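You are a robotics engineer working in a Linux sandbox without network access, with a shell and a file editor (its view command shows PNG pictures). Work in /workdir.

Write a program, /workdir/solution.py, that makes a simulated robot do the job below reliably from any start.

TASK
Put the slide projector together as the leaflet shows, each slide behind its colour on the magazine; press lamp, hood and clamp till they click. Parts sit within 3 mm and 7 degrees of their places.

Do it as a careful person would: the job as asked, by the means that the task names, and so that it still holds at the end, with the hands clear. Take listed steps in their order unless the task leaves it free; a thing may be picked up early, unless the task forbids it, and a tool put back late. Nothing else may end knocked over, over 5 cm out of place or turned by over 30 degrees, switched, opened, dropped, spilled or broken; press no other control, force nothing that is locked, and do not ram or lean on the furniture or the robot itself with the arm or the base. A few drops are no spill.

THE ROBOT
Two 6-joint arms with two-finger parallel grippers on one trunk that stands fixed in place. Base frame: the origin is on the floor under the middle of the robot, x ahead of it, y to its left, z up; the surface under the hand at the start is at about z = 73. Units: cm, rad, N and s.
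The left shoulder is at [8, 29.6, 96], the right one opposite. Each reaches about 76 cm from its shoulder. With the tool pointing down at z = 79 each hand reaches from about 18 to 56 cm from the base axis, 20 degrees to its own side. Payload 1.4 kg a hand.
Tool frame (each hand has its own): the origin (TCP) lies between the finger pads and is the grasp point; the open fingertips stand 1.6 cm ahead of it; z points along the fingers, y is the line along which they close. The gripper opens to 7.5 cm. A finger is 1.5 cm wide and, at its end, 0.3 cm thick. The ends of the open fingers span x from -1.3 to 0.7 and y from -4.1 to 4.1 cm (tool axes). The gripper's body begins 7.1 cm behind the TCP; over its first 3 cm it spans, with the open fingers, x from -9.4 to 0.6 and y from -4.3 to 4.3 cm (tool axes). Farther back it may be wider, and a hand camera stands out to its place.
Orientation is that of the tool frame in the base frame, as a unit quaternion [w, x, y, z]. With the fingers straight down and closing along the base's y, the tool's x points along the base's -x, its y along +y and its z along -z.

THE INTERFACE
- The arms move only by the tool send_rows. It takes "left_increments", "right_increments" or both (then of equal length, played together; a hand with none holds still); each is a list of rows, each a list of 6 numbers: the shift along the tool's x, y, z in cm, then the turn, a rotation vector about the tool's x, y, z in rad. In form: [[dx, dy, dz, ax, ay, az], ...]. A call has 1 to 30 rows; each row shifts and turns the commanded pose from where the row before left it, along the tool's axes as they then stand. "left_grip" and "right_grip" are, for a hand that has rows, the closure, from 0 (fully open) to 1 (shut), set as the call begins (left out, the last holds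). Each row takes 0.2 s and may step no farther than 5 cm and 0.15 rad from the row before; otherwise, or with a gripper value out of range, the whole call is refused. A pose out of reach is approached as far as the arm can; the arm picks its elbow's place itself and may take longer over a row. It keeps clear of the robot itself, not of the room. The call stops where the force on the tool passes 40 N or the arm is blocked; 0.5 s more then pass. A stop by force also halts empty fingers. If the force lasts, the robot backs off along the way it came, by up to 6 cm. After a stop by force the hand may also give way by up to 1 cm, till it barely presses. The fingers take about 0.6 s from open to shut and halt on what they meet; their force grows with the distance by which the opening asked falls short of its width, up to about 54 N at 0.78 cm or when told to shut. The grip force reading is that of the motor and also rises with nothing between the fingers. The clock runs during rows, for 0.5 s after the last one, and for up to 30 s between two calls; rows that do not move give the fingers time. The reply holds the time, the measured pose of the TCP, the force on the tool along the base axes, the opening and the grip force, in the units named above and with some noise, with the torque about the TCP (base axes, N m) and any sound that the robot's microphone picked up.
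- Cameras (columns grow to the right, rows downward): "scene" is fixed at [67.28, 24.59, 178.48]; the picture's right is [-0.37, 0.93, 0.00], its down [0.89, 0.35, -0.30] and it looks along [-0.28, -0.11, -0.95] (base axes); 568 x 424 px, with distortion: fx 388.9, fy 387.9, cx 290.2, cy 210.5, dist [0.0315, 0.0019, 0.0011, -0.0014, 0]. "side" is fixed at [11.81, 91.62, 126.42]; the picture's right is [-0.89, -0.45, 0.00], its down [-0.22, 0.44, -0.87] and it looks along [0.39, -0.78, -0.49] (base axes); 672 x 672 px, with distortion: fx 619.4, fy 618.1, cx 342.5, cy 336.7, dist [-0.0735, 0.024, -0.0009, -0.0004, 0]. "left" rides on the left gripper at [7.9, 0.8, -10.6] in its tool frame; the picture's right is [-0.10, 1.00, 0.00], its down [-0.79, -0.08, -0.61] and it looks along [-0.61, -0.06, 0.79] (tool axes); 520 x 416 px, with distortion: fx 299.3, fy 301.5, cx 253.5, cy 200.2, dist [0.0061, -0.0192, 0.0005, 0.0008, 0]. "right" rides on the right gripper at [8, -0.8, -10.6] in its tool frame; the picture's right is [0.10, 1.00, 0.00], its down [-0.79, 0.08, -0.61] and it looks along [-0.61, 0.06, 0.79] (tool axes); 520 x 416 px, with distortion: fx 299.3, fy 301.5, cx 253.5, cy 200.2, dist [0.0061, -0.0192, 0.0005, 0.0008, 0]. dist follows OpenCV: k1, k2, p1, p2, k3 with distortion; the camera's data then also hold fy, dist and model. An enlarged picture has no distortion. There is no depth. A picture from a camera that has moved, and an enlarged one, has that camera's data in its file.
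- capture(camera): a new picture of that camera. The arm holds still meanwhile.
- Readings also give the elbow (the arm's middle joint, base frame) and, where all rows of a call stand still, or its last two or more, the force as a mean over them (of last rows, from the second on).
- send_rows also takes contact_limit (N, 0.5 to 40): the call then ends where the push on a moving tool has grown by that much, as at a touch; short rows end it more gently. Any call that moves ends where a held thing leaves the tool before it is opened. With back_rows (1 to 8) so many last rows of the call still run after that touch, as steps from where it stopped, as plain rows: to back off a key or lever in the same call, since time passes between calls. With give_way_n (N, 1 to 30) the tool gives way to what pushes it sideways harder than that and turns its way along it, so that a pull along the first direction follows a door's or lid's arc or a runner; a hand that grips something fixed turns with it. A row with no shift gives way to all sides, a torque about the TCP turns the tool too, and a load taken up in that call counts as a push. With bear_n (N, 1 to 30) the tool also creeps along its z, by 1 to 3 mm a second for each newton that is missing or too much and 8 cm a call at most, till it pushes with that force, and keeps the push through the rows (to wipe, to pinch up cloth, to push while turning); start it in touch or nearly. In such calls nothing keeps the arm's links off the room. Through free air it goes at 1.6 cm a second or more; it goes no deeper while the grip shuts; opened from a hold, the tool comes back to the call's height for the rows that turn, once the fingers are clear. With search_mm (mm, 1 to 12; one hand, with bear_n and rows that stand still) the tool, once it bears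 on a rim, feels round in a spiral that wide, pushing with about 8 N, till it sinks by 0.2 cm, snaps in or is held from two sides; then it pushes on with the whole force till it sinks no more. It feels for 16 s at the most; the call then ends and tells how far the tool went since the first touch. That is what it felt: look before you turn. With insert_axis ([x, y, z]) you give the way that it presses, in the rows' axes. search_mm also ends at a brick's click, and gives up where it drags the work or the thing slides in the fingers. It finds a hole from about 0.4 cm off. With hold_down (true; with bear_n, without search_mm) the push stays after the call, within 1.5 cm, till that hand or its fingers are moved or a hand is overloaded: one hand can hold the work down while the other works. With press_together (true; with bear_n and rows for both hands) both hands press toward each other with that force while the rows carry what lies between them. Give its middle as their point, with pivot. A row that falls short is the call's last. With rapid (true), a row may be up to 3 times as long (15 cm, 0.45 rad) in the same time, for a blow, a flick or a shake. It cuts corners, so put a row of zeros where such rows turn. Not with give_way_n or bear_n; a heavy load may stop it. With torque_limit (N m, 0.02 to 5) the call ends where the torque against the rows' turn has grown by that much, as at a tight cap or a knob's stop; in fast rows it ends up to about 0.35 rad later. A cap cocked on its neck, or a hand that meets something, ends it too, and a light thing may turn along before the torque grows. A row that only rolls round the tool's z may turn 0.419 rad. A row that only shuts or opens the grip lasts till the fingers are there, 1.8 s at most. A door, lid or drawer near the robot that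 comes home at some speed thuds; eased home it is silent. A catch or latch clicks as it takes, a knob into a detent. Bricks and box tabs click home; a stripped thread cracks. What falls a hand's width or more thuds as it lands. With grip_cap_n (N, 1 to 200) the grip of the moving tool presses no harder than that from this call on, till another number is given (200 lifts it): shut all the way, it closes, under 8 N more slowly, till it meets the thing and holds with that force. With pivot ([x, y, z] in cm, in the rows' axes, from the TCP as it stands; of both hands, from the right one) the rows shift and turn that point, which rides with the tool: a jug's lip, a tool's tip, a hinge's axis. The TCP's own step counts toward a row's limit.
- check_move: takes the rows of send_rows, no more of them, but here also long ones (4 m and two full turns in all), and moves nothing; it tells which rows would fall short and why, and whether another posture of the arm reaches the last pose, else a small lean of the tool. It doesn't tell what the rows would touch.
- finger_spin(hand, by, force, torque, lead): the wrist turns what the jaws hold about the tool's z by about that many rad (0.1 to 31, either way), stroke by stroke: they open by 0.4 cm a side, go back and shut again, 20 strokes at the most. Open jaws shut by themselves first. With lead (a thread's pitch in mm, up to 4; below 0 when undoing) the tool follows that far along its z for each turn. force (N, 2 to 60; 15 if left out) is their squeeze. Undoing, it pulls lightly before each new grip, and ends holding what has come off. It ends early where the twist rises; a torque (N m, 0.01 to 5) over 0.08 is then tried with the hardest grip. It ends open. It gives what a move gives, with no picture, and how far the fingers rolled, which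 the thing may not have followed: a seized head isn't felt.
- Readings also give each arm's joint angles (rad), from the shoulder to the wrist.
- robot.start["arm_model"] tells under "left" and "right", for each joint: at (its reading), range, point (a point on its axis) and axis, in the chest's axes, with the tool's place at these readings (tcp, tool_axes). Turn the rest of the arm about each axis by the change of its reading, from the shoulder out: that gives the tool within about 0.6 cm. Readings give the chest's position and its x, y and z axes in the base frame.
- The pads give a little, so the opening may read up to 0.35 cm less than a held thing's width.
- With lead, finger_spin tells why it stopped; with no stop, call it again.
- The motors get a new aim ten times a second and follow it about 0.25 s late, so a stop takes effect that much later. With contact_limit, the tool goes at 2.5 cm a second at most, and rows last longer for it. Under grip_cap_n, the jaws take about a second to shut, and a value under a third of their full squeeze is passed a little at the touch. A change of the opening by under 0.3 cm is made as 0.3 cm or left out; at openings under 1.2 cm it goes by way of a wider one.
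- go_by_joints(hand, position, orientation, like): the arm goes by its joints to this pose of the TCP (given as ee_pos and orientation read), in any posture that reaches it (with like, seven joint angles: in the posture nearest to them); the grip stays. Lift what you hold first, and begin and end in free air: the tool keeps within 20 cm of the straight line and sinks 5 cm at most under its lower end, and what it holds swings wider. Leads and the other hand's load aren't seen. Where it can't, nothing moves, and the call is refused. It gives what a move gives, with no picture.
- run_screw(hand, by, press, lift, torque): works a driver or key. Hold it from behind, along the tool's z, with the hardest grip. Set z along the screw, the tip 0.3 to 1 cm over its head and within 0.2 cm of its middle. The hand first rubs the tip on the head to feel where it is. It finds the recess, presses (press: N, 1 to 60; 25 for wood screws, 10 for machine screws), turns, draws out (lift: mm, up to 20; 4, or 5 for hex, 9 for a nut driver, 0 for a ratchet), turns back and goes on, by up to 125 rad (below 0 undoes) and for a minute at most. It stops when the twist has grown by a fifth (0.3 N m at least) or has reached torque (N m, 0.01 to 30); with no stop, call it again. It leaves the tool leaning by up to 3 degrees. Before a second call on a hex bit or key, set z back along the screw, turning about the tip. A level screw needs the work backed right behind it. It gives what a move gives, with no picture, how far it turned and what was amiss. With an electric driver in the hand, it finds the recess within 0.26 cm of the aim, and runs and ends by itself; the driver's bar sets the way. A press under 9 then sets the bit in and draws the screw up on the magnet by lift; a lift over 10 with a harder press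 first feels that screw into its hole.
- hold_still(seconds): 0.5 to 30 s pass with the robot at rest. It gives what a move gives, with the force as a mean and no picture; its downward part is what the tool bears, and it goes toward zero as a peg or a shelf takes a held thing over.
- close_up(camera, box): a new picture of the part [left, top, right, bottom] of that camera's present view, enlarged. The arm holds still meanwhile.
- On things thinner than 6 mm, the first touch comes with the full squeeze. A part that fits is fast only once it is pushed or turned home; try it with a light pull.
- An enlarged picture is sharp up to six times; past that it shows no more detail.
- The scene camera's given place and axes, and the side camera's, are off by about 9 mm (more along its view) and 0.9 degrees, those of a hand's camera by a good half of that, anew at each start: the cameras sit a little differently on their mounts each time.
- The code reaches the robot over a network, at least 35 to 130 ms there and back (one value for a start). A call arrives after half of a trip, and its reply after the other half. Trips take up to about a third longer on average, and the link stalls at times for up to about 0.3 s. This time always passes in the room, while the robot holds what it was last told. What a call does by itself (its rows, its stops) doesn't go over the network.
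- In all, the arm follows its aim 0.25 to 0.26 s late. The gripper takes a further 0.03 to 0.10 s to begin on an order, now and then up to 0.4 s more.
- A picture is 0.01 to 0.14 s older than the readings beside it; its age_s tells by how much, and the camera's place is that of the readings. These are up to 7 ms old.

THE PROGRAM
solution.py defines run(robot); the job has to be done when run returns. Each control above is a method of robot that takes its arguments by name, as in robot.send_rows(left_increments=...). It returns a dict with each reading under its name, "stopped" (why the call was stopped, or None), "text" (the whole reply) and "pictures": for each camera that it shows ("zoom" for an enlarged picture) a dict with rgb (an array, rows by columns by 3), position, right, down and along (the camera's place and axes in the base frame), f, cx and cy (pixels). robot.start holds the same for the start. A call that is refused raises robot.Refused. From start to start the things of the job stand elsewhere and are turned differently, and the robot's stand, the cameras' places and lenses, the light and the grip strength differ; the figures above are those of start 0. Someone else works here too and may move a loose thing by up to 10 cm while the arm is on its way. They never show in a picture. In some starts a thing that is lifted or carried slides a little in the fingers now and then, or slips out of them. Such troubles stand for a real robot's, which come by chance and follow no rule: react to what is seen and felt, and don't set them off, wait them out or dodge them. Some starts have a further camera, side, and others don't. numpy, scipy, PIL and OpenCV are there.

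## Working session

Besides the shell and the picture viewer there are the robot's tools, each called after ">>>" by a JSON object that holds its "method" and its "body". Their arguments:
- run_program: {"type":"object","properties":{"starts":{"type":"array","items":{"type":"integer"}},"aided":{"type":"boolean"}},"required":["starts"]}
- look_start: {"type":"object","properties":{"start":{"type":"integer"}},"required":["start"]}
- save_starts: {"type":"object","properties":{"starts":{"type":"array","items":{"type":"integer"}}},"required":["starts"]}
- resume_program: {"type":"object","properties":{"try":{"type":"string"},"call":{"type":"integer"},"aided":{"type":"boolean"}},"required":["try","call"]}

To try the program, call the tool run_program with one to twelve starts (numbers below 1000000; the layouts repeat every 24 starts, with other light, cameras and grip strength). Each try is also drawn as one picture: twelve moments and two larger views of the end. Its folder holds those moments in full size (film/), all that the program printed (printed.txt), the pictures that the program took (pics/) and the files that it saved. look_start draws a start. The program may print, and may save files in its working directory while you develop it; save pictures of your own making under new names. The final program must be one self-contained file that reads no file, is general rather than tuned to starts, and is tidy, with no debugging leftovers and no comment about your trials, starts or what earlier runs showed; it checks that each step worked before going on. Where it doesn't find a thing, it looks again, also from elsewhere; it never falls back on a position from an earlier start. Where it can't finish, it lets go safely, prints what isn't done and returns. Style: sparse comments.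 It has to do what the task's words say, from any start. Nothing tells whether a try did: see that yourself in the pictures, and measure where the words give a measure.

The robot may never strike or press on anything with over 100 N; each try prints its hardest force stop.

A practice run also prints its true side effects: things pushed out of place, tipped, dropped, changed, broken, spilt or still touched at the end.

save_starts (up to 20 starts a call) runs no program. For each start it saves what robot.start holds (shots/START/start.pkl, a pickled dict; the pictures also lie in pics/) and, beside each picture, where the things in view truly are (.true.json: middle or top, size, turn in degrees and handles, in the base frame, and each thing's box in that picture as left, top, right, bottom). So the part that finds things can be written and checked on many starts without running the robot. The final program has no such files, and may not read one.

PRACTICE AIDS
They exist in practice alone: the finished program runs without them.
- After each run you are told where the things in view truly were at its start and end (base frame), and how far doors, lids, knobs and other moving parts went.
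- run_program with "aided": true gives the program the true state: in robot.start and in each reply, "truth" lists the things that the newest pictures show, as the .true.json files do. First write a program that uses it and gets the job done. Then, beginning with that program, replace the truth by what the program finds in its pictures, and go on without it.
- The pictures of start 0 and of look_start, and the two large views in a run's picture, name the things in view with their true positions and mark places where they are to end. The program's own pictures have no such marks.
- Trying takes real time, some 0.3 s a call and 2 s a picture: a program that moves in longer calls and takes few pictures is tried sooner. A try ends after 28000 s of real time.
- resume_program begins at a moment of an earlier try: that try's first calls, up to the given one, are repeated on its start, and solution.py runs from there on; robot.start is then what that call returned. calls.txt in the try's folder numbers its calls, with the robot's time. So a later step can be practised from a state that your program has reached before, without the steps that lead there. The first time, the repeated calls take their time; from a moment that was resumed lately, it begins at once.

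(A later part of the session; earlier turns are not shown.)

```bash
cd /workdir && cat src/job.py
```

```text
class Seat:
    """Where a part belongs on its holder, the heights at which to stop and look, where to press it and how much it may be rocked."""

    def __init__(self, holder, place, stops, catch=None, rock=0.27):
        self.holder, self.pose, self.stops, self.catch, self.rock = holder, shift(place), stops, catch, rock


def plate_seat(slot_name):
    return Seat('projector', (SLOTS[slot_name][0], AXIS_Y, AXIS_Z), (2.5,))


SEATS = {
    'lamp': Seat('projector', (SOCKET_X, AXIS_Y, DECK), (1.9,), catch=(0, 0, 6.0)),
    'mirror': plate_seat('mirror'), 'condenser 1': plate_seat('rear'), 'condenser 2': plate_seat('front'), 'filter': plate_seat('filter'),
    'hood': Seat('projector', (HOOD_X, AXIS_Y, DECK), (6.6, 1.2), catch=(0, 0, 8.56)),
    'lens': Seat('projector', (CRADLE_X + LENS_OFFSET, AXIS_Y, AXIS_Z), (2.4,)),
    'clamp': Seat('projector', (CRADLE_X, AXIS_Y, 5.32), (2.6,), catch=(0, 0, 3.68), rock=0.11),
    'magazine': Seat('projector', (*WELL, DECK), (1.2,))}
UNDER_HOOD = list(SEATS)[:5]
WEIGHTS = {'hood': 1.3, 'lens': 1.0, 'magazine': 0.5, 'lamp': 0.3}
PRESSES = [(6, 0), (11, 0), (15, 0), (19, 0.2), (22, 0.2), (22, 0.5), (26, 0.2), (26, 0.5), (22, 0.75), (22, 1), (30, 0.2), (30, 0.75)]
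GRIP, TRIES = 30, 22
SEARCH = [*[(0, 0)] * 3, *circle(0.13, n=4)[[0, 2, 1, 3]], (0, 0), *circle(0.25, n=6)[[1, 4, 2, 5, 0, 3]]]


class Hands(Body):
    """Takes parts, sets them in and presses them home."""

    def __init__(self, robot):
        super().__init__(robot)
        self.failed, self.vain, self.heeded, self.shoves, self.firm, self.eyed = [], [], set(), 0, True, None

    def post_witness(self, worker, point, poses, line, shunned=()):
        """Sets the other hand where its camera sees a point along some line; returns that arm if it could."""
        arm, world = self.other(worker), self.world
        busy = np.array([worker.skeleton(q) for q in [worker.q, *worker.solve(np.array(poses))[0]]])
        scene = [(finger_model(round(worker.opening, 2)), poses[-1]), *world.scene([self.load(worker)])]
        targets = point + np.array(list(product((-1.5, 1.5), (-1.5, 1.5), (0, 1.5))))
        way = lambda eye: unit((point - eye) * [1, 1, 0])

        def cost(eye, T):
            path = np.linspace(arm.solve(T)[0], arm.q, 5, False)
            near = gap(arm.skeleton(path[0]), busy)
            if near < 15 or any(gap(arm.skeleton(q), busy[0]) < 14 for q in path[1:]):
                return np.inf
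            hidden, aslant = self.hidden(eye, targets, [(finger_model(7.5), T), *scene]), 1 - (way(eye) @ unit(line * [1, 1, 0])) ** 2
            return 3 * hidden + 2 * aslant + 0.3 * max(19 - near, 0) + 0.5 * (apart(T, arm.pose)[0] > 12) + sum(3 * (way(eye) @ way(e)) ** 6 for e in shunned)

        T, least = self.vantage(arm, point, (28, 38, 50), (40, 55), cost, (0, 0.5, -0.5))
        if self.sees(arm, point) and cost(arm.camera.pose[:3, 3], arm.pose) < least + 0.3:
            return arm
        return arm if self.visit(arm, T, least, 0) else None

    def heed(self, thing):
        """Raises, once for each, if the last view missed some large thing other than this one."""
        for other in set(self.world.missed) - self.heeded - {thing}:
            self.heeded.add(other)
            raise Missed(other)

    def approach(self, thing, plan):
        """Brings a hand over a thing and plans again on what it sees there, shunning grasps that have failed."""
        grasps = grasps_of(thing.kind)
        bias = np.zeros((2, len(grasps.poses)))
        for name, a, T in self.failed:
            bias[a] += 1.5 * (name == thing.name) * (np.abs(grasps.poses - T)[:, :3] < [0.4, 0.4, 0.4, 1.0]).all((1, 2))
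        move = plan(bias)
        if self.eyed == (self.arms[move.a], self.world.looks) and np.isfinite(move.cost):
            return move
        for _ in range(3):
            arm = self.arms[move.a] if np.isfinite(move.cost) else None
            if arm:
                bias[move.a, move.g] -= 0.5
                self.hover(thing, move)
            if not any(f.good or (f.fair and (n or thing.parent)) for n, f in enumerate(islice(self.views_of(thing), 2))):
                raise Lost(thing)
            move = plan(bias)
            if np.isfinite(move.cost) and self.arms[move.a] is arm:
                return move
            if not np.isfinite(move.cost) and not arm:
                break
        raise Trouble(f'there is no way to take the {thing.name}')

    def hover(self, thing, move):
        """Brings a hand to the top of its way down to a grasp; returns that way."""
        arm, (T, opening) = self.arms[move.a], move.first.tool(move.a, move.g)
        way = self.clear_above(arm, raised(T, BACK_OFF * way_out(T)), opening)[::-1]
        self.failed.append((thing.name, move.a, move.first.grasps.poses[move.g]))
        distance, angle = apart(arm.pose, way[0])
        if distance > 2 or angle > 0.15:
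            self.travel(arm, way[0], max(opening, 4.0))
        self.failed.pop()
        return way

    def close_on(self, thing, move, force):
        """Goes down on a thing and shuts the fingers; returns the tool's pose in the thing's frame."""
        arm, station = self.arms[move.a], move.first
        (T, opening), width = station.tool(move.a, move.g), station.grasps.widths[move.g]
        way, skew, before = way_out(T), station.skews[station.best[move.a, move.g]], thing.pose
        down = self.hover(thing, move)
        self.failed.append((thing.name, move.a, station.grasps.poses[move.g]))
        self.move(arm, [*down, raised(T, 2.8 * way)], steady=True, opening=opening)
        result = self.inspect(arm, thing)
        if result.count > 60 and result.support < 0.25:
            raise Lost(thing)
        self.heed(thing)
        change = thing.pose @ inv(before)
        if thing.kind in ROUND:
            change = shift(thing.centre) @ frame(Rot.align_vectors(*[P[:3, :3] @ ROUND[thing.kind] for P in (thing.pose, before)])[0].as_matrix()) @ shift(-apply(before, thing.model.centre))
        if apart(change @ T, T)[0] > 1.2:
            self.eyed = arm, self.world.looks
            raise Shifted(f'the {thing.name} has moved')
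        T = change @ T
        self.move(arm, [raised(T, 2.2 * way), T], 0.4, steady=True, lag=0.6)
        if apart(arm.pose, T)[0] > 0.22:
            self.move(arm, [T], steady=True, lag=0.6)
        if apart(arm.pose, T)[0] > 0.45:
            raise Trouble(f'the fingers met something at the {thing.name}')
        if (apply(T, HULL)[:, 2] - self.world.level(T[:3, 3])).min() < 0.15:
            self.feel(arm, raised(T, -0.3 * EZ))
        self.grip(arm, 0, grip_cap_n=force)
        for _ in range(3):
            if skew and arm.opening > width + 0.1:
                self.grip(arm, min(arm.opening + 0.6, 7.5))
                self.grip(arm, 0)
        if not -0.5 < arm.opening - width < (0.04 if thing.parent and width < 1 else min(0.3 + 2 * abs(skew), 1.5)) or arm.opening < 0.5 * width:
            self.grip(arm, min(max(opening, arm.opening + 0.6), 7.5))
            raise Trouble(f'the fingers did not close on the {thing.name}')
        self.failed.pop()
        off = inv(arm.pose) @ T
        return station.grasps.poses[move.g] @ inv(shift(off[0, 3], 0, off[2, 3]) @ turn(EY, rotvec(off)[1]))

    def pick(self, thing, move):
        """Takes and lifts a part; tells whether it lies square in the fingers."""
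        arm, skew = self.arms[move.a], move.first.skews[move.first.best[move.a, move.g]]
        grasp, holder = self.close_on(thing, move, GRIP), thing.parent
        pose, excess = arm.pose @ inv(grasp), max(arm.opening + 0.05 - move.first.grasps.widths[move.g], 0)
        tips, rest = apply(arm.pose, [0, 0, 0.7]), np.clip(excess / 2.2, 0, abs(skew))
        pose = shift(tips) @ turn(EZ, -np.sign(skew) * rest) @ shift(-tips) @ pose
        cov = both(arm.pose) @ spread([0.1, 0.03, 0.1], [1.2, 2, 1.2]) @ both(arm.pose).T + spread([0.3, 0.3, 0.1], [2, 2, 2 + 30 * rest]) * bool(skew)
        self.world.put(thing.name, pose, carry(tips, pose[:3, 3]) @ cov @ carry(tips, pose[:3, 3]).T, arm)
        self.world.handled.add(thing.name)
        arm.width, arm.aim, start = arm.opening, bent(arm, arm.aim, -WEIGHTS.get(thing.kind, 0) * EZ), arm.pose
        self.move(arm, [raised(start, 2.2 * EZ)], 0.8)
        if holder and holder not in self.heeded:
            if self.world.measure(self.look(arm, thing.centre, 9), arm.camera, holder).false:
                self.heeded.add(holder)
                self.move(arm, [start], 0.4)
                self.open_and_leave(arm, thing, holder)
                raise Trouble(f'the {thing.name} takes the {holder.name} along')
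        self.move(arm, self.clear_above(arm, arm.pose, arm.opening))
        return excess < 0.3

    def shove(self, thing, stroke):
        """Pushes or draws a part along with the fingertips, till they slide off it at the most; it then has to be found anew."""
        arm, (T, opening), last = self.arms[stroke.a], stroke.first.tool(stroke.a, 0), unit(stroke.way[-1] - stroke.way[-2])
        self.move(arm, [*self.hover(thing, stroke), raised(T, 0.8 * bool(stroke.force) * EZ)], steady=True, opening=opening)
        for way in stroke.way:
            self.send(arm, paced([arm.aim, pushing(arm, raised(T, way), stroke.force * (0.4 * way.any() * last - EZ))], 0.45))
            if arm.pose[2, 3] < T[2, 3] - 0.9:
                break
        self.relax(arm)
        thing.local, T = stroke.second.pose, raised(arm.pose, (T[2, 3] + 1 - arm.pose[2, 3]) * EZ if stroke.force else -1.5 * last)
        self.move(arm, [T, *self.clear_above(arm, arm.true(within_reach(arm, raised(T, 4 * EZ))), opening)], 0.8)
        self.world.forget(thing)

    def set_in(self, arm, thing, move, slack):
        """Lowers a held part into a station under the eye of both cameras, feeling about if it meets a rim."""
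        world, station, holder = self.world, move.second, move.second.holder
        pose = station.poses[station.best[move.a, move.g]]
        relative = inv(holder.pose) @ pose if holder else pose
        target = lambda: holder.pose @ relative if holder else relative
        tool = lambda height, aside=(0, 0): raised(target(), [*aside, height]) @ inv(thing.local)
        height = lambda: thing.pose[2, 3] - target()[2, 3]
        stage = self.clear_above(arm, tool(station.stops[0] + 1), arm.opening)
        self.travel(arm, stage[-1])
        post = lambda *shunned: self.post_witness(arm, apply(target(), thing.model.centre) + station.stops[-1] * EZ, stage[::-1] + [tool(0)], tool(0)[:3, 1], shunned)
        witness = post()

        def watch():
            since = world.looks
            unseen = lambda: holder and max(t.seen for t in (holder, *world.riders(holder.parent or holder))) <= since
            for eye in (arm, witness) if witness else (arm,):
                self.inspect(eye, thing, (thing.centre + apply(target(), thing.model.centre)) / 2)
                if eye is arm:
                    self.heed(thing)
            if not witness or unseen():
                self.inspect_from_above(thing)
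            if unseen():
                self.firm &= holder not in self.heeded
                self.heeded.add(holder)
                raise Missed(holder)
            if clearance(tool(0.2), hand_at(arm.opening), TIGHT - 0.2, world.scene([thing]))[0] < 0 or arm.solve(tool(0))[1] < 0:
                raise Shifted(f'the {thing.name} has slid in the fingers')
            if not holder and clearance(raised(target(), 0.7 * EZ), thing.model.skin(0.8), 0.25, world.scene([thing]))[0] < 0:
                raise Shifted(f'the place for the {thing.name} is no longer free')

        def sink(rim, floor, aside):
            step = np.clip(arm.read[2, 3] - pushing(arm, arm.pose, -4 * EZ)[2, 3], 0.9, 1.5)
            while True:
                self.feel(arm, tool(max(rim - step, floor - 0.5), aside))
                if floor + slack < height() > rim - step + 0.4:
                    self.bear(arm, tool(height(), aside), 5.0)
                if height() < floor + slack or height() > rim - 0.25:
                    return height() < floor + slack
                rim = height()

        watch()
        self.move(arm, self.clear_above(arm, tool(station.stops[0] + 1), arm.opening)[::-1], 2.0)
        for stop, floor in zip(station.stops, [*station.stops[1:], 0]):
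            for n, aside in enumerate(SEARCH if holder else SEARCH[:1]):
                self.move(arm, [raised(arm.pose, max(stop - height(), 0) * EZ), tool(stop, aside)], 0.8, steady=True)
                if n in (2, 7):
                    world.filter.loosen(thing, world.upset(thing))
                    watch()
                    witness = post(self.other(arm).camera.pose[:3, 3])
                watch()
                for _ in range(3):
                    if np.linalg.norm((thing.pose @ inv(thing.local) - tool(stop, aside))[:2, 3]) > (0.09 if holder else 0.3):
                        self.move(arm, [tool(stop, aside)], steady=True)
                if sink(stop - 0.5, floor, aside) or not holder:
                    break
            else:
                raise Misfit(f'the {thing.name} does not go in')
        return target()

    def open_and_leave(self, arm, thing=None, holder=None):
        arm.aim = bent(arm, arm.aim, WEIGHTS.get(thing and thing.kind, 0) * EZ)
        self.relax(arm)
        self.grip(arm, min(arm.opening + 0.1 + 2 * DROP_GAP, 7.5))
        if thing:
            lever = carry(thing.centre, thing.pose[:3, 3])
            self.world.hand_over(thing, holder, lever @ spread(0.1, 2) @ lever.T)
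        T = raised(arm.pose, BACK_OFF * way_out(arm.pose))
        self.feel(arm, raised(arm.pose, 1.8 * way_out(arm.pose)))
        self.move(arm, self.clear_above(arm, T, arm.opening))

    def press(self, thing, seat):
        """Presses a part home with shut fingertips, harder and harder and against the way that it leans; tells whether it clicked."""
        world, clicks = self.world, self.clicks
        point = lambda: apply(world[seat.holder].pose @ seat.pose, seat.catch)
        lean = lambda: apply(thing.pose, seat.catch) - point()
        T = np.array([on_tips(np.zeros(3), [heading(arm, point())], np.arange(0, 53, 7.5), range(-105, 106, 15)) for arm in self.arms])
        cost = np.array([ease(arm, raised(P, point()), 3) + 2 * np.arccos(-0.999 * P[:, 2, 2]) + 0.01 * gap(arm.pose[:3, 3], point()) for arm, P in zip(self.arms, T)])
        cost[clearance(raised(T, point() + 0.3 * EZ), hand_at(0), ROOM, world.scene([thing])).reshape(2, -1) <= 0] = np.inf
        if not np.isfinite(cost.min()):
            raise Trouble(f'there is no way to press the {thing.name}')
        a, k = cheapest(cost + sum(0.8 * (np.abs(T - tried).max((2, 3)) < 0.5) for tried in self.vain))
        arm, tips, slant, push = self.arms[a], inv(T[a, k])[:3, 3], np.zeros(3), np.zeros(3)
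        tool = lambda height: raised(T[a, k], point() + lean() * [0.5, 0.5, 1] - T[a, k, :3, 2] * [0.5, 0.5, 0] + height * EZ)
        self.vain.append(T[a, k])
        self.travel(arm, self.clear_above(arm, tool(2), 3.0)[-1], 3.0)
        witness = self.post_witness(arm, point(), [tool(0)], world[seat.holder].pose[:3, 1])
        self.inspect(arm, thing)
        self.move(arm, [tool(2), tool(0.7)], steady=True, opening=0)
        self.inspect(arm, thing)
        self.move(arm, [tool(0.6)], steady=True)
        with suppress(Trouble):
            self.feel(arm, tool(0))
            for force, share in PRESSES:
                wanting = np.clip(push + arm.force, -5, 5) * [0.35, 0.35, 0.8] * push.any()
                aim, push = bent(arm, arm.aim, force * (slant - EZ) - push + wanting, tips), force * (slant - EZ)
                ring = [bent(arm, aim, way, tips) for way in lift(circle(force * share * seat.rock, n=12), 0)]
                aims = paced([arm.aim, aim, *ring, ring[0], aim], 0.5)
                self.send(arm, aims + shaken(arm, [aim] * 5, [1.2, 1.2, 1.2, 0.8, 0]))
                world.filter.loosen(thing, spread([0.02, 0.02, 0.1], [2.5, 2.5, 0]))
                if self.clicks > clicks or arm.force[2] > 35 or np.linalg.norm((apply(arm.pose, tips) - point())[:2]) > 1.1:
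                    break
                if witness and self.inspect(witness, thing).fair:
                    slant = np.clip(slant - 0.25 * lean() * [1, 1, 0], -0.25, 0.25)
        self.relax(arm)
        self.move(arm, [raised(arm.pose, EZ), *self.clear_above(arm, tool(3), 3.0)], opening=3.0)
        return self.clicks > clicks

    def withdraw(self, arm):
        """Takes a hand up and out of whatever it is near."""
        with suppress(Trouble):
            if self.room(arm, [arm.pose], arm.opening)[0] < SAFE:
                way = 2.5 * EZ if self.load(arm) else BACK_OFF * way_out(arm.pose)
                self.relax(arm)
                self.move(arm, self.clear_above(arm, arm.true(within_reach(arm, raised(arm.pose, way))), arm.opening), 0.8)


class Job(Hands):
    """Works through the leaflet's steps, checking each."""

    def __init__(self, robot):
        super().__init__(robot)
        self.seats, self.done, self.clicked, self.pulls = dict(SEATS), set(), set(), 0

    def survey(self):
        self.world.take_stock(self.overview(), self.done)

    def keep_bearings(self, doubtful):
        """Learns an arm's errors anew if in doubt, or when its camera keeps seeing large things where they should not be."""
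        for arm in self.arms:
            if (doubtful or arm.camera.surprises > 2.8) and not self.load(arm):
                self.survey()
                self.get_bearings(arm)

    def locate(self, name):
        world = self.world
        if name not in world.things:
            self.survey()
        if name not in world.things and not self.search(name, lift(np.array(list(product((34, 50, 66), range(-40, 61, 20)))), TOP)):
            raise Stuck(f'the {name} is nowhere to be seen')
        return world[name]

    def goal(self, thing):
        seat = self.seats[thing.name]
        holder = self.world[seat.holder]
        poses = [holder.pose @ seat.pose @ S for S in ALIKE[thing.kind]]
        if thing.kind in ('mirror', 'filter', *LABELS):
            extra = [0.5 * (S[0, 0] < 0) + 3 * (S[2, 2] < 0.5) * (thing.pose[2, 2] > 0.9) for S in ALIKE[thing.kind]]
        else:
            extra = [0.1 * apart(T, thing.pose)[1] for T in poses]
        return Station(thing.kind, poses, DROP_GAP, extra, holder, seat.stops)

    def bring_near(self, hardness):
        """Pulls the projector by its gate to where the hands can work on it."""
        world, projector = self.world, self.world['projector']
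        step = plan_pull(world, self.done, hardness) if self.pulls < 4 or np.isinf(hardness()) else None
        if step is None:
            return
        self.pulls += 1
        end = projector.pose[:3, 3] + step
        move = self.approach(projector, lambda bias: plan_haul(world, step, bias))
        if np.linalg.norm(projector.pose[:3, 3] + step - end) > 1:
            return
        arm = self.arms[move.a]
        self.close_on(projector, move, 50)
        # Pulled off its middle, the projector turns in the fingers; the wrist turns against that.
        start, force = arm.pose, 10.0
        way = np.array([*step, 0, 0, -0.004 * np.cross(start[:3, 3] - projector.centre, step)[2]])
        with suppress(Trouble):
            self.send(arm, paced([arm.aim, *[pushing(arm, moved(start, s * way), force * unit(step)) for s in np.linspace(0, 1, 6)]], 0.7))
            while (rest := (step - (arm.pose - start)[:3, 3]) @ unit(step)) > 0.8 and force < 32 and -arm.force @ unit(step) < 22:
                force += np.clip(2.5 * rest, 1.5, 5)
                self.send(arm, paced([arm.aim, pushing(arm, moved(start, way), force * unit(step))], 0.7))
        projector.local, slipped = raised(projector.pose, (arm.pose - start)[:3, 3] * [1, 1, 0]), arm.opening < 0.4
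        world.filter.loosen(projector, spread([0.6, 0.6, 0], [0, 0, 4]))
        self.open_and_leave(arm)
        if slipped or sum(f.good for f in islice(self.views_of(projector), 2)) < 2:
            self.survey()

    def deliver(self, thing):
        """Takes a held part to its seat, or to a rest from which it can be taken better."""
        self.inspect(thing.parent, thing)
        arm, seat, goal = thing.parent, self.seats[thing.name], self.goal(thing)
        move = plan_place(self.world, thing, goal, self.firm)
        if not np.isfinite(move.cost):
            raise Stuck(f'there is no way to put the {thing.name} down')
        clicks = self.clicks
        pose = self.set_in(arm, thing, move, 0.7 if seat.catch and move.second is goal else 0.3)
        self.open_and_leave(arm, thing, move.second.holder)
        if move.second.holder:
            lever = carry(apply(pose, thing.model.centre), pose[:3, 3])
            play = spread([0.06, 0.06, 0.2 if seat.catch else 0.06], 1.5) if move.second is goal else spread([0.2, 0.2, 0.06], 5)
            self.world.put(thing.name, pose, lever @ play @ lever.T, move.second.holder)
        if self.clicks > clicks and move.second is goal:
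            self.clicked.add(thing.name)

    def misfit(self, thing):
        """How far a part is from its seat: sideways and in height in cm, and in angle."""
        seat = self.seats[thing.name]
        goal = self.world[seat.holder].pose @ seat.pose
        off = thing.centre - apply(goal, thing.model.centre)
        angle = min(apart(thing.pose, goal @ S)[1] for S in ALIKE[thing.kind])
        if thing.kind in ROUND:
            angle = np.arccos(np.clip((thing.pose[:3, :3] @ ROUND[thing.kind]) @ goal[:3, :3] @ ROUND[thing.kind], -1, 1))
        return np.array([np.linalg.norm(off[:2]), abs(off[2]), np.degrees(angle)])

    def in_seat(self, thing, proud=0.0):
        """Looks at a part until two views show it in its seat, or all the views there are have been tried."""
        within = lambda: (self.misfit(thing) < [0.3, 0.3 + proud, 1.8 if proud and thing.kind == 'hood' else 7]).all()
        if self.misfit(thing)[0] > 1.0:
            return False
        votes = 0
        for n, result in enumerate(self.views_of(thing)):
            votes += int(result.fair) - int(result.false)
            if votes >= 2 - (n > 1) and within():
                return True
        if votes < 1:
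            raise Lost(thing)
        return within()

    def secure(self, thing):
        """Tells whether a part sits as it should, pressing it home if it has a catch."""
        seat = self.seats[thing.name]
        for _ in range(2):
            if seat.catch and thing.name not in self.clicked:
                if not self.in_seat(thing, 0.6):
                    return False
                if self.press(thing, seat):
                    self.clicked.add(thing.name)
        return (not seat.catch or thing.name in self.clicked) and self.in_seat(thing)

    def advance(self, name):
        """One step toward seating a part; true once it has been seen in its seat."""
        thing = self.locate(name)
        if not isinstance(thing.parent, Arm):
            if self.secure(thing):
                if not thing.parent:
                    self.world.hand_over(thing, self.world[self.seats[name].holder], BLUR)
                return True
            for load in filter(None, map(self.load, self.arms)):
                self.firm = False
                self.deliver(load)
            plan = lambda bias: plan_pick(self.world, thing, self.goal(thing), bias, self.shoves)
            self.bring_near(lambda: plan(0).cost)
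            move = self.approach(thing, plan)
            if isinstance(move, Stroke):
                self.shoves += 1
                return self.shove(thing, move)
            self.clicked.discard(name)
            self.firm = self.pick(thing, move)
        self.deliver(thing)
        return False

    def attempt(self, step, doubtful=False):
        """Takes a step and recovers from what goes wrong; tells whether the step reported success."""
        try:
            self.keep_bearings(doubtful)
            return step()
        except Trouble as trouble:
            print(trouble)
            self.recover(trouble)
            return False

    def fit_parts(self):
        """Fits, in the leaflet's order, each part that has not been seen in its seat or has been missed there since."""
        tries = Counter()
        while name := next((name for name in self.seats if name not in self.done), None):
            if not tries[name]:
                self.vain, self.heeded, self.shoves = [], set(), 0
            tries[name] += 1
            if tries[name] > TRIES:
                raise Stuck(f'the {name} could not be fitted')
            if self.attempt(lambda: self.advance(name), tries[name] % 8 == 0):
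                self.done.add(name)

    def recover(self, trouble):
        for arm in self.arms:
            self.withdraw(arm)
        if isinstance(trouble, Missed):
            self.done.discard(trouble.thing.name)
        if isinstance(trouble, Lost) and (thing := trouble.thing).name != 'projector':
            self.world.forget(thing)
            with suppress(Trouble):
                if thing.parent or self.world.on_deck(thing.centre) or not self.search(thing.name):
                    self.world.refuted.append((thing.name, thing.centre))
        elif isinstance(trouble, (Misfit, NoWay)) and any(map(self.load, self.arms)):
            self.firm = False
        elif not isinstance(trouble, Shifted):
            with suppress(Trouble):
                self.survey()

    def read_labels(self):
        """Gives each slide the slot behind the label of its colour."""
        magazine, costs = self.world['magazine'], np.zeros((len(SLIDE_SLOTS), len(LABELS)))
        spots = lambda xs, z: apply(magazine.pose, [[(x + d, -2.85, z + d) for d in (-0.2, 0, 0.2)] for x in xs])
        expected = np.array([SHADES[PAINTS[c]] - SHADES[PAINTS['beige']] for c in LABELS])
        eyes, read = [], np.zeros(len(SLIDE_SLOTS), bool)
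        for _ in range(4):
            labels, scene = spots(SLIDE_SLOTS, 1.6), self.world.scene()
            cost = lambda eye, T: 4 * (unit(eye - labels[3, 1]) @ magazine.pose[:3, 1]) + 4 * self.hidden(eye, labels[:, 1], scene) + sum(gap(eye, e) < 10 for e in eyes)
            if not (arm := self.go_and_see(labels[3, 1], (22, 32, 45), (35, 50, 60), cost)):
                continue
            view = self.look(arm, labels[3, 1], 8)
            eyes.append(view.eye)
            if self.world.observe(view, arm.camera, magazine).good:
                colour = lambda P: np.median(shades(sample(view.rgb, view.project(P))), -2)
                seen = colour(spots(SLIDE_SLOTS, 1.6)) - colour(apply(magazine.pose, [(x, -2.85, 1.6) for x in SLIDE_SLOTS[1:] - 0.75]))
                clear = np.array([not self.hidden(view.eye, P, self.world.scene(hands=True)) for P in spots(SLIDE_SLOTS, 1.6)])
                costs += clear[:, None] * np.linalg.norm((seen[:, None] - expected) * [0.5, 1, 1], axis=2)
                read |= clear
            slots, colours = linear_sum_assignment(costs)
            if read.all() and (colours == costs.argmin(1)).all():
                break
        if read.sum() < len(read) - 1:
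            raise Trouble('the labels are not all in sight')
        self.seats |= {LABELS[c]: Seat('magazine', (SLIDE_SLOTS[k], 0, 2.875), (2.7,)) for k, c in zip(slots, colours)}
        return True

    def assemble(self):
        self.locate('projector')
        for arm in self.arms:
            with suppress(Trouble):
                self.get_bearings(arm)
        self.fit_parts()
        if not any(self.attempt(self.read_labels) for _ in range(4)):
            raise Stuck('the labels cannot be read')
        self.fit_parts()
        for name in list(self.seats)[len(UNDER_HOOD):]:
            self.done.remove(name)
            self.fit_parts()

    def finish(self):
        """Puts down whatever is still held and takes the hands away."""
        for arm in self.arms:
            if thing := self.load(arm):
                with suppress(Trouble):
                    move = plan_rest(self.world, thing)
                    if np.isfinite(move.cost):
                        self.set_in(arm, thing, move, 0.3)
                with suppress(Trouble):
                    drop = apply(thing.pose, thing.model.points)[:, 2].min() - self.world.level(thing.centre)
                    self.move(arm, [raised(arm.pose, -max(drop, 0.1) * EZ)], 0.5, contact_limit=8)
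                with suppress(Trouble):
                    self.open_and_leave(arm, thing)
            self.withdraw(arm)
            with suppress(Trouble):
                self.park(arm)


def run(robot):
    job = Job(robot)
    try:
        job.assemble()
    except (Stuck, Trouble) as reason:
        print(reason)
    finally:
        job.finish()
        left = [name for name in (*SEATS, *LABELS) if name not in job.done]
        print('Not done: ' + ', '.join(left) if left else 'The projector is put together.')
```

```bash
cd /workdir && cat src/world.py
```

```text
class Filter:
    """One Kalman filter for the errors of the arms and cameras and for the poses of all that stands free."""

    def __init__(self):
        self.cov, self.blocks = np.zeros((0, 0)), {}

    def reset(self, owner, cov):
        if owner not in self.blocks:
            self.blocks[owner] = slice(len(self.cov), len(self.cov) + len(cov))
            self.cov = np.pad(self.cov, (0, len(cov)))
        k = self.blocks[owner]
        self.cov[k], self.cov[:, k] = 0, 0
        self.cov[k, k] = cov

    def loosen(self, owner, cov, keep=1.0):
        k = self.blocks[owner]
        self.cov[k] *= np.reshape(keep, (-1, 1))
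        self.cov[:, k] *= keep
        self.cov[k, k] += cov

    def rows(self, terms):
        H = np.zeros((6, len(self.cov)))
        for owner, J in terms:
            H[:, self.blocks[owner]] += J
        return H

    def doubt(self, terms):
        H = self.rows(terms)
        return H @ self.cov @ H.T

    def tie(self, owner, terms, cov):
        """Lets an owner's error be the given sum of other errors, plus some of its own."""
        self.reset(owner, cov)
        H, k = self.rows(terms), self.blocks[owner]
        across = H @ self.cov
        self.cov[k] += across
        self.cov[:, k] += across.T
        self.cov[k, k] += across @ H.T

    def update(self, terms, info, vector, noise):
        H = self.rows(terms)
        gain = self.cov @ H.T @ np.linalg.inv(np.eye(6) + info @ (H @ self.cov @ H.T + noise))
        self.cov -= gain @ info @ H @ self.cov
        self.cov = (self.cov + self.cov.T) / 2
        step = gain @ vector
        for owner, k in self.blocks.items():
            owner.nudge(step[k])


def both(T):
    return np.kron(np.eye(2), T[:3, :3])


class Place:
    """An estimated pose, free or riding on a parent."""

    def __init__(self, local, parent=None):
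        self.local, self.parent, self.surprises = local, parent, 0.0

    @property
    def pose(self):
        return self.parent.pose @ self.local if self.parent else self.local

    def nudge(self, delta):
        self.local = moved(self.local, delta)

    def terms(self, point):
        """How each estimated error moves a point that rides on this place."""
        own = carry(self.pose[:3, 3], point)
        return [(self, own @ both(self.parent.pose)), *self.parent.terms(point)] if self.parent else [(self, own)]


class Thing(Place):
    def __init__(self, name, pose):
        super().__init__(pose)
        self.name, self.kind = name, name.rstrip(' 12')
        self.model, self.seen = MODELS[self.kind], 0

    @property
    def centre(self):
        return apply(self.pose, self.model.centre)


def pose_of(picture):
    return frame(Rot.from_matrix(np.stack([picture[k] for k in ('right', 'down', 'along')], 1)).as_matrix(), picture['position'])


class Arm:
    """Where a hand truly is, from its readings and the estimated errors of its joints and its mounting."""

    DOUBT = np.concatenate([np.full(6, 0.04), np.full(3, 0.5), np.full(3, 0.014), np.full(6, 0.005), np.full(6, 0.003)]) ** 2
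    MASSES = np.array([0, 0.7, 0.7, 0.4, 0.4, 0.7]) * 0.098

    def __init__(self, side, start):
        self.side, self.kin = side, Kinematics(start['arm_model'][side], np.array(start['chest position']))
        self.error = np.zeros(len(self.DOUBT))
        self.set(self.take(start))
        picture = start['pictures'][side]
        self.lens = {k: picture[k] for k in ('f', 'cx', 'cy')} | {'size': np.array(picture['rgb'].shape[1::-1])}
        self.mount = inv(self.read) @ pose_of(picture)
        self.camera = Place(self.mount, self)
        self.aim, self.rests, self.width = self.read, 3, 0.0

    def take(self, reply):
        w, x, y, z = reply[self.side + '_orientation']
        self.opening, self.squeeze = reply[self.side + '_opening'], reply[self.side + '_grasp_force']
        self.force = np.array(reply[self.side + '_wrist_force'])
        return frame(Rot.from_quat([x, y, z, w]).as_matrix(), reply[self.side + '_ee_pos'])

    def set(self, read):
        self.read, self.q = read, self.kin.solve(read)[0]
        self.nudge(0)

    def axes(self, q):
        """The joints' axes, points on them, and the torque of the arm's weight on each."""
        links = [np.eye(4), *self.kin.chain(q)]
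        axes = np.array([T[:3, :3] @ a for T, a in zip(links, self.kin.axis)])
        points = np.array([apply(T, p) for T, p in zip(links, self.kin.point)])
        weights = np.array([apply(T, p) for T, p in zip(links[1:], self.kin.point[[1, 2, 3, 4, 5, 5]])])
        torque = [np.cross(weights[j:] - points[j], -EZ).T @ self.MASSES[j:] @ axes[j] for j in range(6)]
        return axes, points, np.array(torque)

    def skeleton(self, q):
        joints, T = self.axes(q)[1], self.kin.forward(q)
        hand = apply(T, [(0, 0, 0), (0, 0, 4), (7, 0, -11), (-6, 0, -8), (-4.4, 0, -15)])
        return np.vstack([np.linspace(joints[2], joints[3], 4), joints[4], hand])

    def hides(self, eye, thing):
        return thing.parent is self or np.linalg.norm(np.cross(self.skeleton(self.q) - eye, unit(thing.centre - eye)), axis=1).min() < 7

    def offsets(self, q):
        return self.error[:6] + self.error[12:18] * self.axes(q)[2] + self.error[18:]

    def nudge(self, delta):
        self.error = self.error + delta
        self.stand = moved(shift(self.kin.base), self.error[6:12]) @ shift(-self.kin.base)
        self.pose = self.stand @ self.kin.forward(self.q + self.offsets(self.q)) @ inv(self.kin.forward(self.q)) @ self.read

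    def terms(self, point):
        axes, points, torque = self.axes(self.q + self.error[:6])
        J = np.vstack([np.cross(axes, point - points).T, axes.T])
        return [(self, np.hstack([J, carry(self.kin.base, point), J * torque, J]))]

    def solve(self, T):
        """Joint readings for true poses, the reach left over and the distance from the joint stops."""
        q, spare, _ = self.kin.solve(inv(self.stand) @ T)
        q = q - self.error[:6]
        return q, spare, np.minimum(q - self.kin.range[:, 0], self.kin.range[:, 1] - q).min(-1)

    def true(self, q):
        return self.stand @ self.kin.forward(q + self.error[:6])

    def reading(self, T):
        q = self.solve(T)[0]
        return self.kin.forward(q + self.error[:6] - self.offsets(q))


FLAT = spread([0, 0, 0.03], [0.1, 0.1, 0])
BLUR = spread(0.02, 0.1)


def blur(eye, thing):
    """What a fit leaves open: distance and angles of small things, and the place in its own plane of a held plate seen edge-on."""
    ray, A = 0.015 * (thing.centre - eye) / thing.model.radius, both(thing.pose)
    edge_on = thing.kind in PLATES and isinstance(thing.parent, Arm) and abs(unit(ray) @ thing.pose[:3, 0]) < 0.2
    return BLUR + np.pad(np.outer(ray, ray), (0, 3)) + spread(0, 1.5 / thing.model.radius) + edge_on * A @ spread([0, 3, 3], [60, 0, 0]) @ A.T


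def in_range(P):
    return 15 < P[0] < 105 and abs(P[1]) < 80


class World:
    """What is known about the arms, the cameras and the things on the table."""

    def __init__(self, start):
        self.filter, self.things, self.last_seen, self.handled = Filter(), {}, {}, set()
        self.arms = [Arm(side, start) for side in ('left', 'right')]
        for arm in self.arms:
            self.unlearn(arm)
        self.overhead = Place(pose_of(start['pictures']['scene']))
        A = both(self.overhead.pose)
        self.filter.reset(self.overhead, A @ spread([0.4, 0.4, 1.3], 0.6) @ A.T)
        self.outline, self.looks, self.missed, self.refuted = np.zeros((0, 3)), 0, [], []

    def __getitem__(self, name):
        return self.things[name]

    def unlearn(self, arm):
        arm.nudge(-arm.error)
        arm.camera.local, arm.camera.surprises = arm.mount, 0.0
        self.filter.reset(arm, np.diag(arm.DOUBT))
        self.filter.reset(arm.camera, spread(0.45, 0.4))

    def scene(self, without=(), hands=False):
        out = [(t.model, t.pose) for t in self.things.values() if t not in without] + [(BEAM, np.eye(4))]
        return out + [(finger_model(round(arm.opening, 2)), arm.pose) for arm in self.arms if hands]

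    def riders(self, place):
        return [r for t in self.things.values() if t.parent is place for r in (t, *self.riders(t))]

    def follow(self, arm, read):
        """Takes a new reading; the play in the joints is drawn anew as they turn."""
        before = arm.q
        arm.set(read)
        keep = np.ones(len(arm.DOUBT))
        keep[18:] = np.exp(-(np.abs(arm.q - before) + 0.3 * np.abs(arm.q - before).max()) / 0.3)
        self.filter.loosen(arm, np.diag(arm.DOUBT * (1 - keep ** 2)), keep)
        arm.nudge(arm.error * (keep - 1))

    def level(self, P):
        """The height of what lies under points: the table, a tray or the projector's deck."""
        height = np.zeros(np.shape(P)[:-1])
        for name, half, top in (('optics tray', (10.7, 15), BOARD), ('slide tray', (10.7, 15), BOARD), ('projector', (13.5, 8.8), DECK)):
            if name in self.things:
                height = np.maximum(height, top * (np.abs(apply(inv(self[name].pose), P)[..., :2]) < half).all(-1))
        return TOP + height

    def seen_from(self, camera, place):
        point = place.pose[:3, 3]
        return place.terms(point) + [(owner, -J) for owner, J in camera.terms(point)]

    def absorb(self, view, camera, place, result, noise=BLUR):
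        """Takes a fit into the filter; it must have been made with the camera's present pose."""
        seen, cov = inv(camera.pose) @ result.pose, self.filter.cov
        for _ in range(1 + 2 * (np.abs(difference(result.pose, place.pose)).max() > 0.5)):
            self.filter.cov = cov.copy()
            vector = result.info @ difference(camera.pose @ seen, place.pose) + result.pull
            self.filter.update(self.seen_from(camera, place), result.info, vector, noise)
        view.pose = camera.pose

    def measure(self, view, camera, thing, extra=0, start=None):
        """Fits a thing near where it is believed to be."""
        cov, riders = 2.5 * self.filter.doubt(self.seen_from(camera, thing)) + spread(0.08, 0.4) + extra, self.riders(thing)
        return fit(view, thing.model, thing.pose, cov, self.scene([thing, *riders], True), [(t.model, inv(thing.pose) @ t.pose) for t in riders], start)

    def upset(self, thing):
        """How a thing may have moved unseen: slid in the fingers, been pushed along the table, or knocked."""
        if isinstance(thing.parent, Arm):
            point, cov = np.array([0, 0, 0.7]), spread([0.5, 0.03, 0.5], [1.5, 10, 1.5])
        else:
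            point = apply(thing.local, thing.model.centre)
            cov = spread([3.5, 3.5, 0.01], [0.05, 0.05, 10]) if thing.model.radius > 10 else spread([0.8, 0.8, 0.4], 12)
        lever = carry(point, thing.local[:3, 3])
        return lever @ cov @ lever.T

    def confirm(self, view, camera, thing, suspect=False):
        """Measures a thing, also farther off where it fits badly or is suspect, and learns from a good fit."""
        result = self.measure(view, camera, thing)
        if result.count > 40 and not result.good:
            result = max(result, self.measure(view, camera, thing, start=result.pose), key=lambda f: f.merit)
        among_likes, wide = thing.kind in PLATES and isinstance(thing.parent, Thing) and not result.false, self.upset(thing)
        if thing.model.radius > 10 and result.count > 300:
            camera.surprises = 0.8 * camera.surprises + (not result.good or result.cost > 10)
        jumped = result.good and result.cost > 10 and thing.parent is None
        if jumped and not suspect and thing.model.radius > 10 and result.count < 200:
            return result
        if (suspect and not among_likes) or (result.count > 150 and not result.good and thing.parent is None):
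            A = both(thing.parent.pose) if thing.parent else np.eye(6) * (1 if suspect or thing.model.radius < 10 else 0.25)
            other = self.measure(view, camera, thing, A @ wide @ A.T)
            least = result.support + (0.1 if result.good else 0.05 if result.fair else -0.02)
            if isinstance(thing.parent, Thing):
                least = max(result.support + 0.12, 0.55 - 0.12 * result.false) if other.count > 100 and self.oddness(thing.name, other.pose) < 1 else 1
            if other.good and other.support > least:
                result, jumped = other, True
        if jumped:
            self.filter.loosen(thing, wide)
        if result.good or (result.fair and suspect):
            self.absorb(view, camera, thing, result, blur(view.eye, thing))
            thing.seen = self.looks
        elif result.count > 150 and result.support < (0.31 if result.count > 300 else 0.22) and thing.model.radius > 5:
            self.missed.append(thing)
        return result

    def observe(self, view, camera, focus=None):
        """Learns from all that a view shows, the large things first; returns the fit of the thing in focus."""
        self.looks, self.missed = self.looks + 1, []
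        loose = [t for t in self.things.values() if t is not focus and t.name != 'leaflet' and (t.parent is None or t.model.radius > 5)]
        near = [t for t in loose if view.depth(t.centre) > 3 and view.holds(view.project(t.centre), -t.model.radius * view.f / view.depth(t.centre))]
        counts = {t: len(Edges(view, t.model, t.pose, self.scene([t], True), 8).index) for t in near}
        for thing in sorted(near, key=lambda t: -counts[t] * t.model.radius ** 0.5):
            if counts[thing] >= 20:
                self.confirm(view, camera, thing)
        return self.confirm(view, camera, focus, True) if focus else None

    def put(self, name, pose, cov, parent=None):
        thing = self.things.setdefault(name, Thing(name, pose))
        thing.parent, thing.local = parent, inv(parent.pose) @ pose if parent else pose
        A = both(inv(parent.pose)) if parent else np.eye(6)
        self.filter.reset(thing, A @ cov @ A.T)
        return thing

    def forget(self, thing):
        self.last_seen[thing.name] = self.things.pop(thing.name).centre

    def hand_over(self, thing, parent, cov):
        """Lets a thing ride on another parent, or on none, from where it now is."""
        pose = thing.pose
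        terms = thing.terms(pose[:3, 3]) + [(o, -J) for o, J in (parent.terms(pose[:3, 3]) if parent else [])]
        A = both(inv(parent.pose)) if parent else np.eye(6)
        own = sum(J for o, J in terms if o is thing)
        cov = cov + self.filter.doubt([(thing, own)])
        self.filter.tie(thing, [(o, A @ J) for o, J in terms if o is not thing], A @ cov @ A.T)
        thing.parent, thing.local = parent, inv(parent.pose) @ pose if parent else pose

    def adopt(self, view, camera, name, result):
        """Starts a thing anew from a fit; large things lie flat on the table."""
        T, model = result.pose, MODELS[name.rstrip(' 12')]
        if model.radius > 10:
            flat = frame(rot(EZ, np.arctan2(T[1, 0], T[0, 0])), T[:3, 3] + (T[:3, 3] - view.eye) * (TOP - T[2, 3]) / (T[2, 3] - view.eye[2]))
            thing = self.put(name, flat, FLAT + spread([5, 5, 0], [0, 0, 10]))
        else:
            lever = carry(apply(T, model.centre), T[:3, 3])
            thing = self.put(name, T, lever @ spread([3, 3, 0.35], [5, 5, 15]) @ lever.T)
        self.absorb(view, camera, thing, result, BLUR if model.radius > 10 and name != 'leaflet' else 9 * BLUR + spread(0.3, 1) * (name == 'leaflet'))
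        return thing

    def oddness(self, name, T):
        """How much speaks against a pose: another thing is there, it was not there before, it leans or has toppled, or it is on the dark projector."""
        model = MODELS[kind := name.rstrip(' 12')]
        centre, core = apply(T, model.centre), apply(T, 0.3 * model.centre + 0.7 * model.skin(0.8))
        others = [t for t in self.things.values() if t.name != name and model.radius < 10]
        shared = max([(t.model.distance(apply(inv(t.pose), core + 0.6 * EZ * (t.model.radius > 10))) < 0.12).mean() for t in others], default=0)
        refuted = sum(n == name and np.linalg.norm(P - centre) < 1.5 for n, P in self.refuted)
        fallen = sum([name != 'projector' and self.on_deck(centre), kind == 'magazine' and T[2, 2] < 0]) * (0.15 if name in self.handled else 0.4)
        return (shared > 0.35) + 0.15 * refuted + 0.1 * (kind in PLATES and 0.3 < abs(T[2, 0]) < 0.9) + fallen

    def on_deck(self, P):
        return self.level(P) > TOP + BOARD

    def discover(self, survey, camera, name, least=0.3):
        """Looks for a thing all over a view, and starts it anew where it is found."""
        kind, thing = name.rstrip(' 12'), self.things.get(name)
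        scene = self.scene([thing, *self.riders(thing)] if thing else [], True)
        if MODELS[kind].radius > 10:
            found = survey.find(kind, scene, allowed=in_range, count=2)
        else:
            over_deck = lambda P: self.on_deck(P + (survey.view.eye - P) * (DECK + 1) / (survey.view.eye[2] - TOP))
            found = survey.find(kind, scene, self.level, lambda P: in_range(P) and not over_deck(P), 4)
            found += survey.find(kind, scene, lambda P: TOP + DECK, over_deck, 2)
        merit, result = max(((f.merit - self.oddness(name, f.pose), f) for f in found), key=lambda pair: pair[0])
        if merit > least:
            thing = self.adopt(survey.view, camera, name, result)
            survey.take(thing.model, thing.pose)
        return merit > least

    def find_trays(self, survey):
        """Finds the two trays and what stands in their holders."""
        view = survey.view
        first = survey.find('board', self.scene(), allowed=in_range)[0].pose
        second = survey.find('board', self.scene(), allowed=lambda P: in_range(P) and np.linalg.norm(P - first[:3, 3]) > 25)[0].pose
        ways = [[T, T @ turn(EZ, np.pi)] for T in (first, second)]
        holder = lambda T, x: T @ shift(x, HOLDER_Y, BOARD + 2.5)
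        colours = lambda T: np.array([[survey.agreement(MODELS[c], holder(T, x)) for c in LABELS] for x, _ in SLIDE_HOLDERS])
        k, slides = max(((k, T) for k in (0, 1) for T in ways[k]), key=lambda way: colours(way[1]).max(1).sum())
        optics = max(ways[1 - k], key=lambda T: sum(survey.check(name, holder(T, x), spread(0.2, 2), self.scene()).merit
                                                    for name, x in (('mirror', -7.5), ('filter', 7.5))))
        for name, T in (('slide tray', inv(view.pose) @ slides), ('optics tray', inv(view.pose) @ optics)):
            result = survey.check(name, view.pose @ T, spread([0.3, 0.3, 0.7], 1), self.scene())
            if result.merit > 0.3:
                self.adopt(view, self.overhead, name, result)
        held, around = [], self.scene()
        if 'optics tray' in self.things:
            held += [(name, holder(self['optics tray'].pose, x), 'optics tray', 0.15) for name, x in (('mirror', -7.5), ('filter', 7.5))]
        if 'slide tray' in self.things:
            T = self['slide tray'].pose
            held += [(LABELS[c], holder(T, SLIDE_HOLDERS[h][0]), 'slide tray', 0.15) for h, c in zip(*linear_sum_assignment(-colours(T)))]
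            held.append(('lens', T @ shift(LENS_REST[0] + LENS_OFFSET, LENS_REST[1], 3.31), 'slide tray', 0.5))
        for name, T, tray, least in held:
            if survey.check(name, T, spread(0.08, 1), around + [(MODELS[n], P) for n, P, _, _ in held if n != name]).merit > least:
                survey.take(self.put(name, T, spread([0.06, 0.06, 0.03], [1.5, 1.5, 1]), self[tray]).model, T)

    def take_stock(self, survey, fitted=()):
        """Checks what is known against a view from overhead, and looks for all that is missing or has moved."""
        view, merits = survey.view, {}
        self.looks += 1
        for thing in sorted(self.things.values(), key=lambda t: -t.model.radius):
            if thing.model.radius > 10:
                merits[thing.name] = float(thing.name == 'leaflet' or self.confirm(view, self.overhead, thing, True).good)
            elif thing.name not in fitted and not any(arm.hides(view.eye, thing) for arm in self.arms):
                merits[thing.name] = survey.check(thing.kind, thing.pose, spread(0.15, 2), self.scene([thing], True)).merit + 0.2 * bool(thing.parent)
            if 'tray' not in thing.name and merits.get(thing.name, 1) > 0.35:
                survey.take(thing.model, thing.pose, 0 if thing.name == 'projector' else -1)
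        if not merits.get('projector'):
            self.discover(survey, self.overhead, 'projector')
        if not any('tray' in name for name in self.things):
            self.find_trays(survey)
        for name in ('leaflet', 'hood', 'magazine', 'lens', 'clamp', 'lamp', 'condenser 1', 'condenser 2', 'mirror', 'filter', *LABELS):
            if name not in self.things or merits.get(name, 1) <= 0.35:
                self.discover(survey, self.overhead, name, 0.45 if name in self.things else 0.3)
        if not len(self.outline):
            self.outline = view.on_level(survey.outline, TOP)
```

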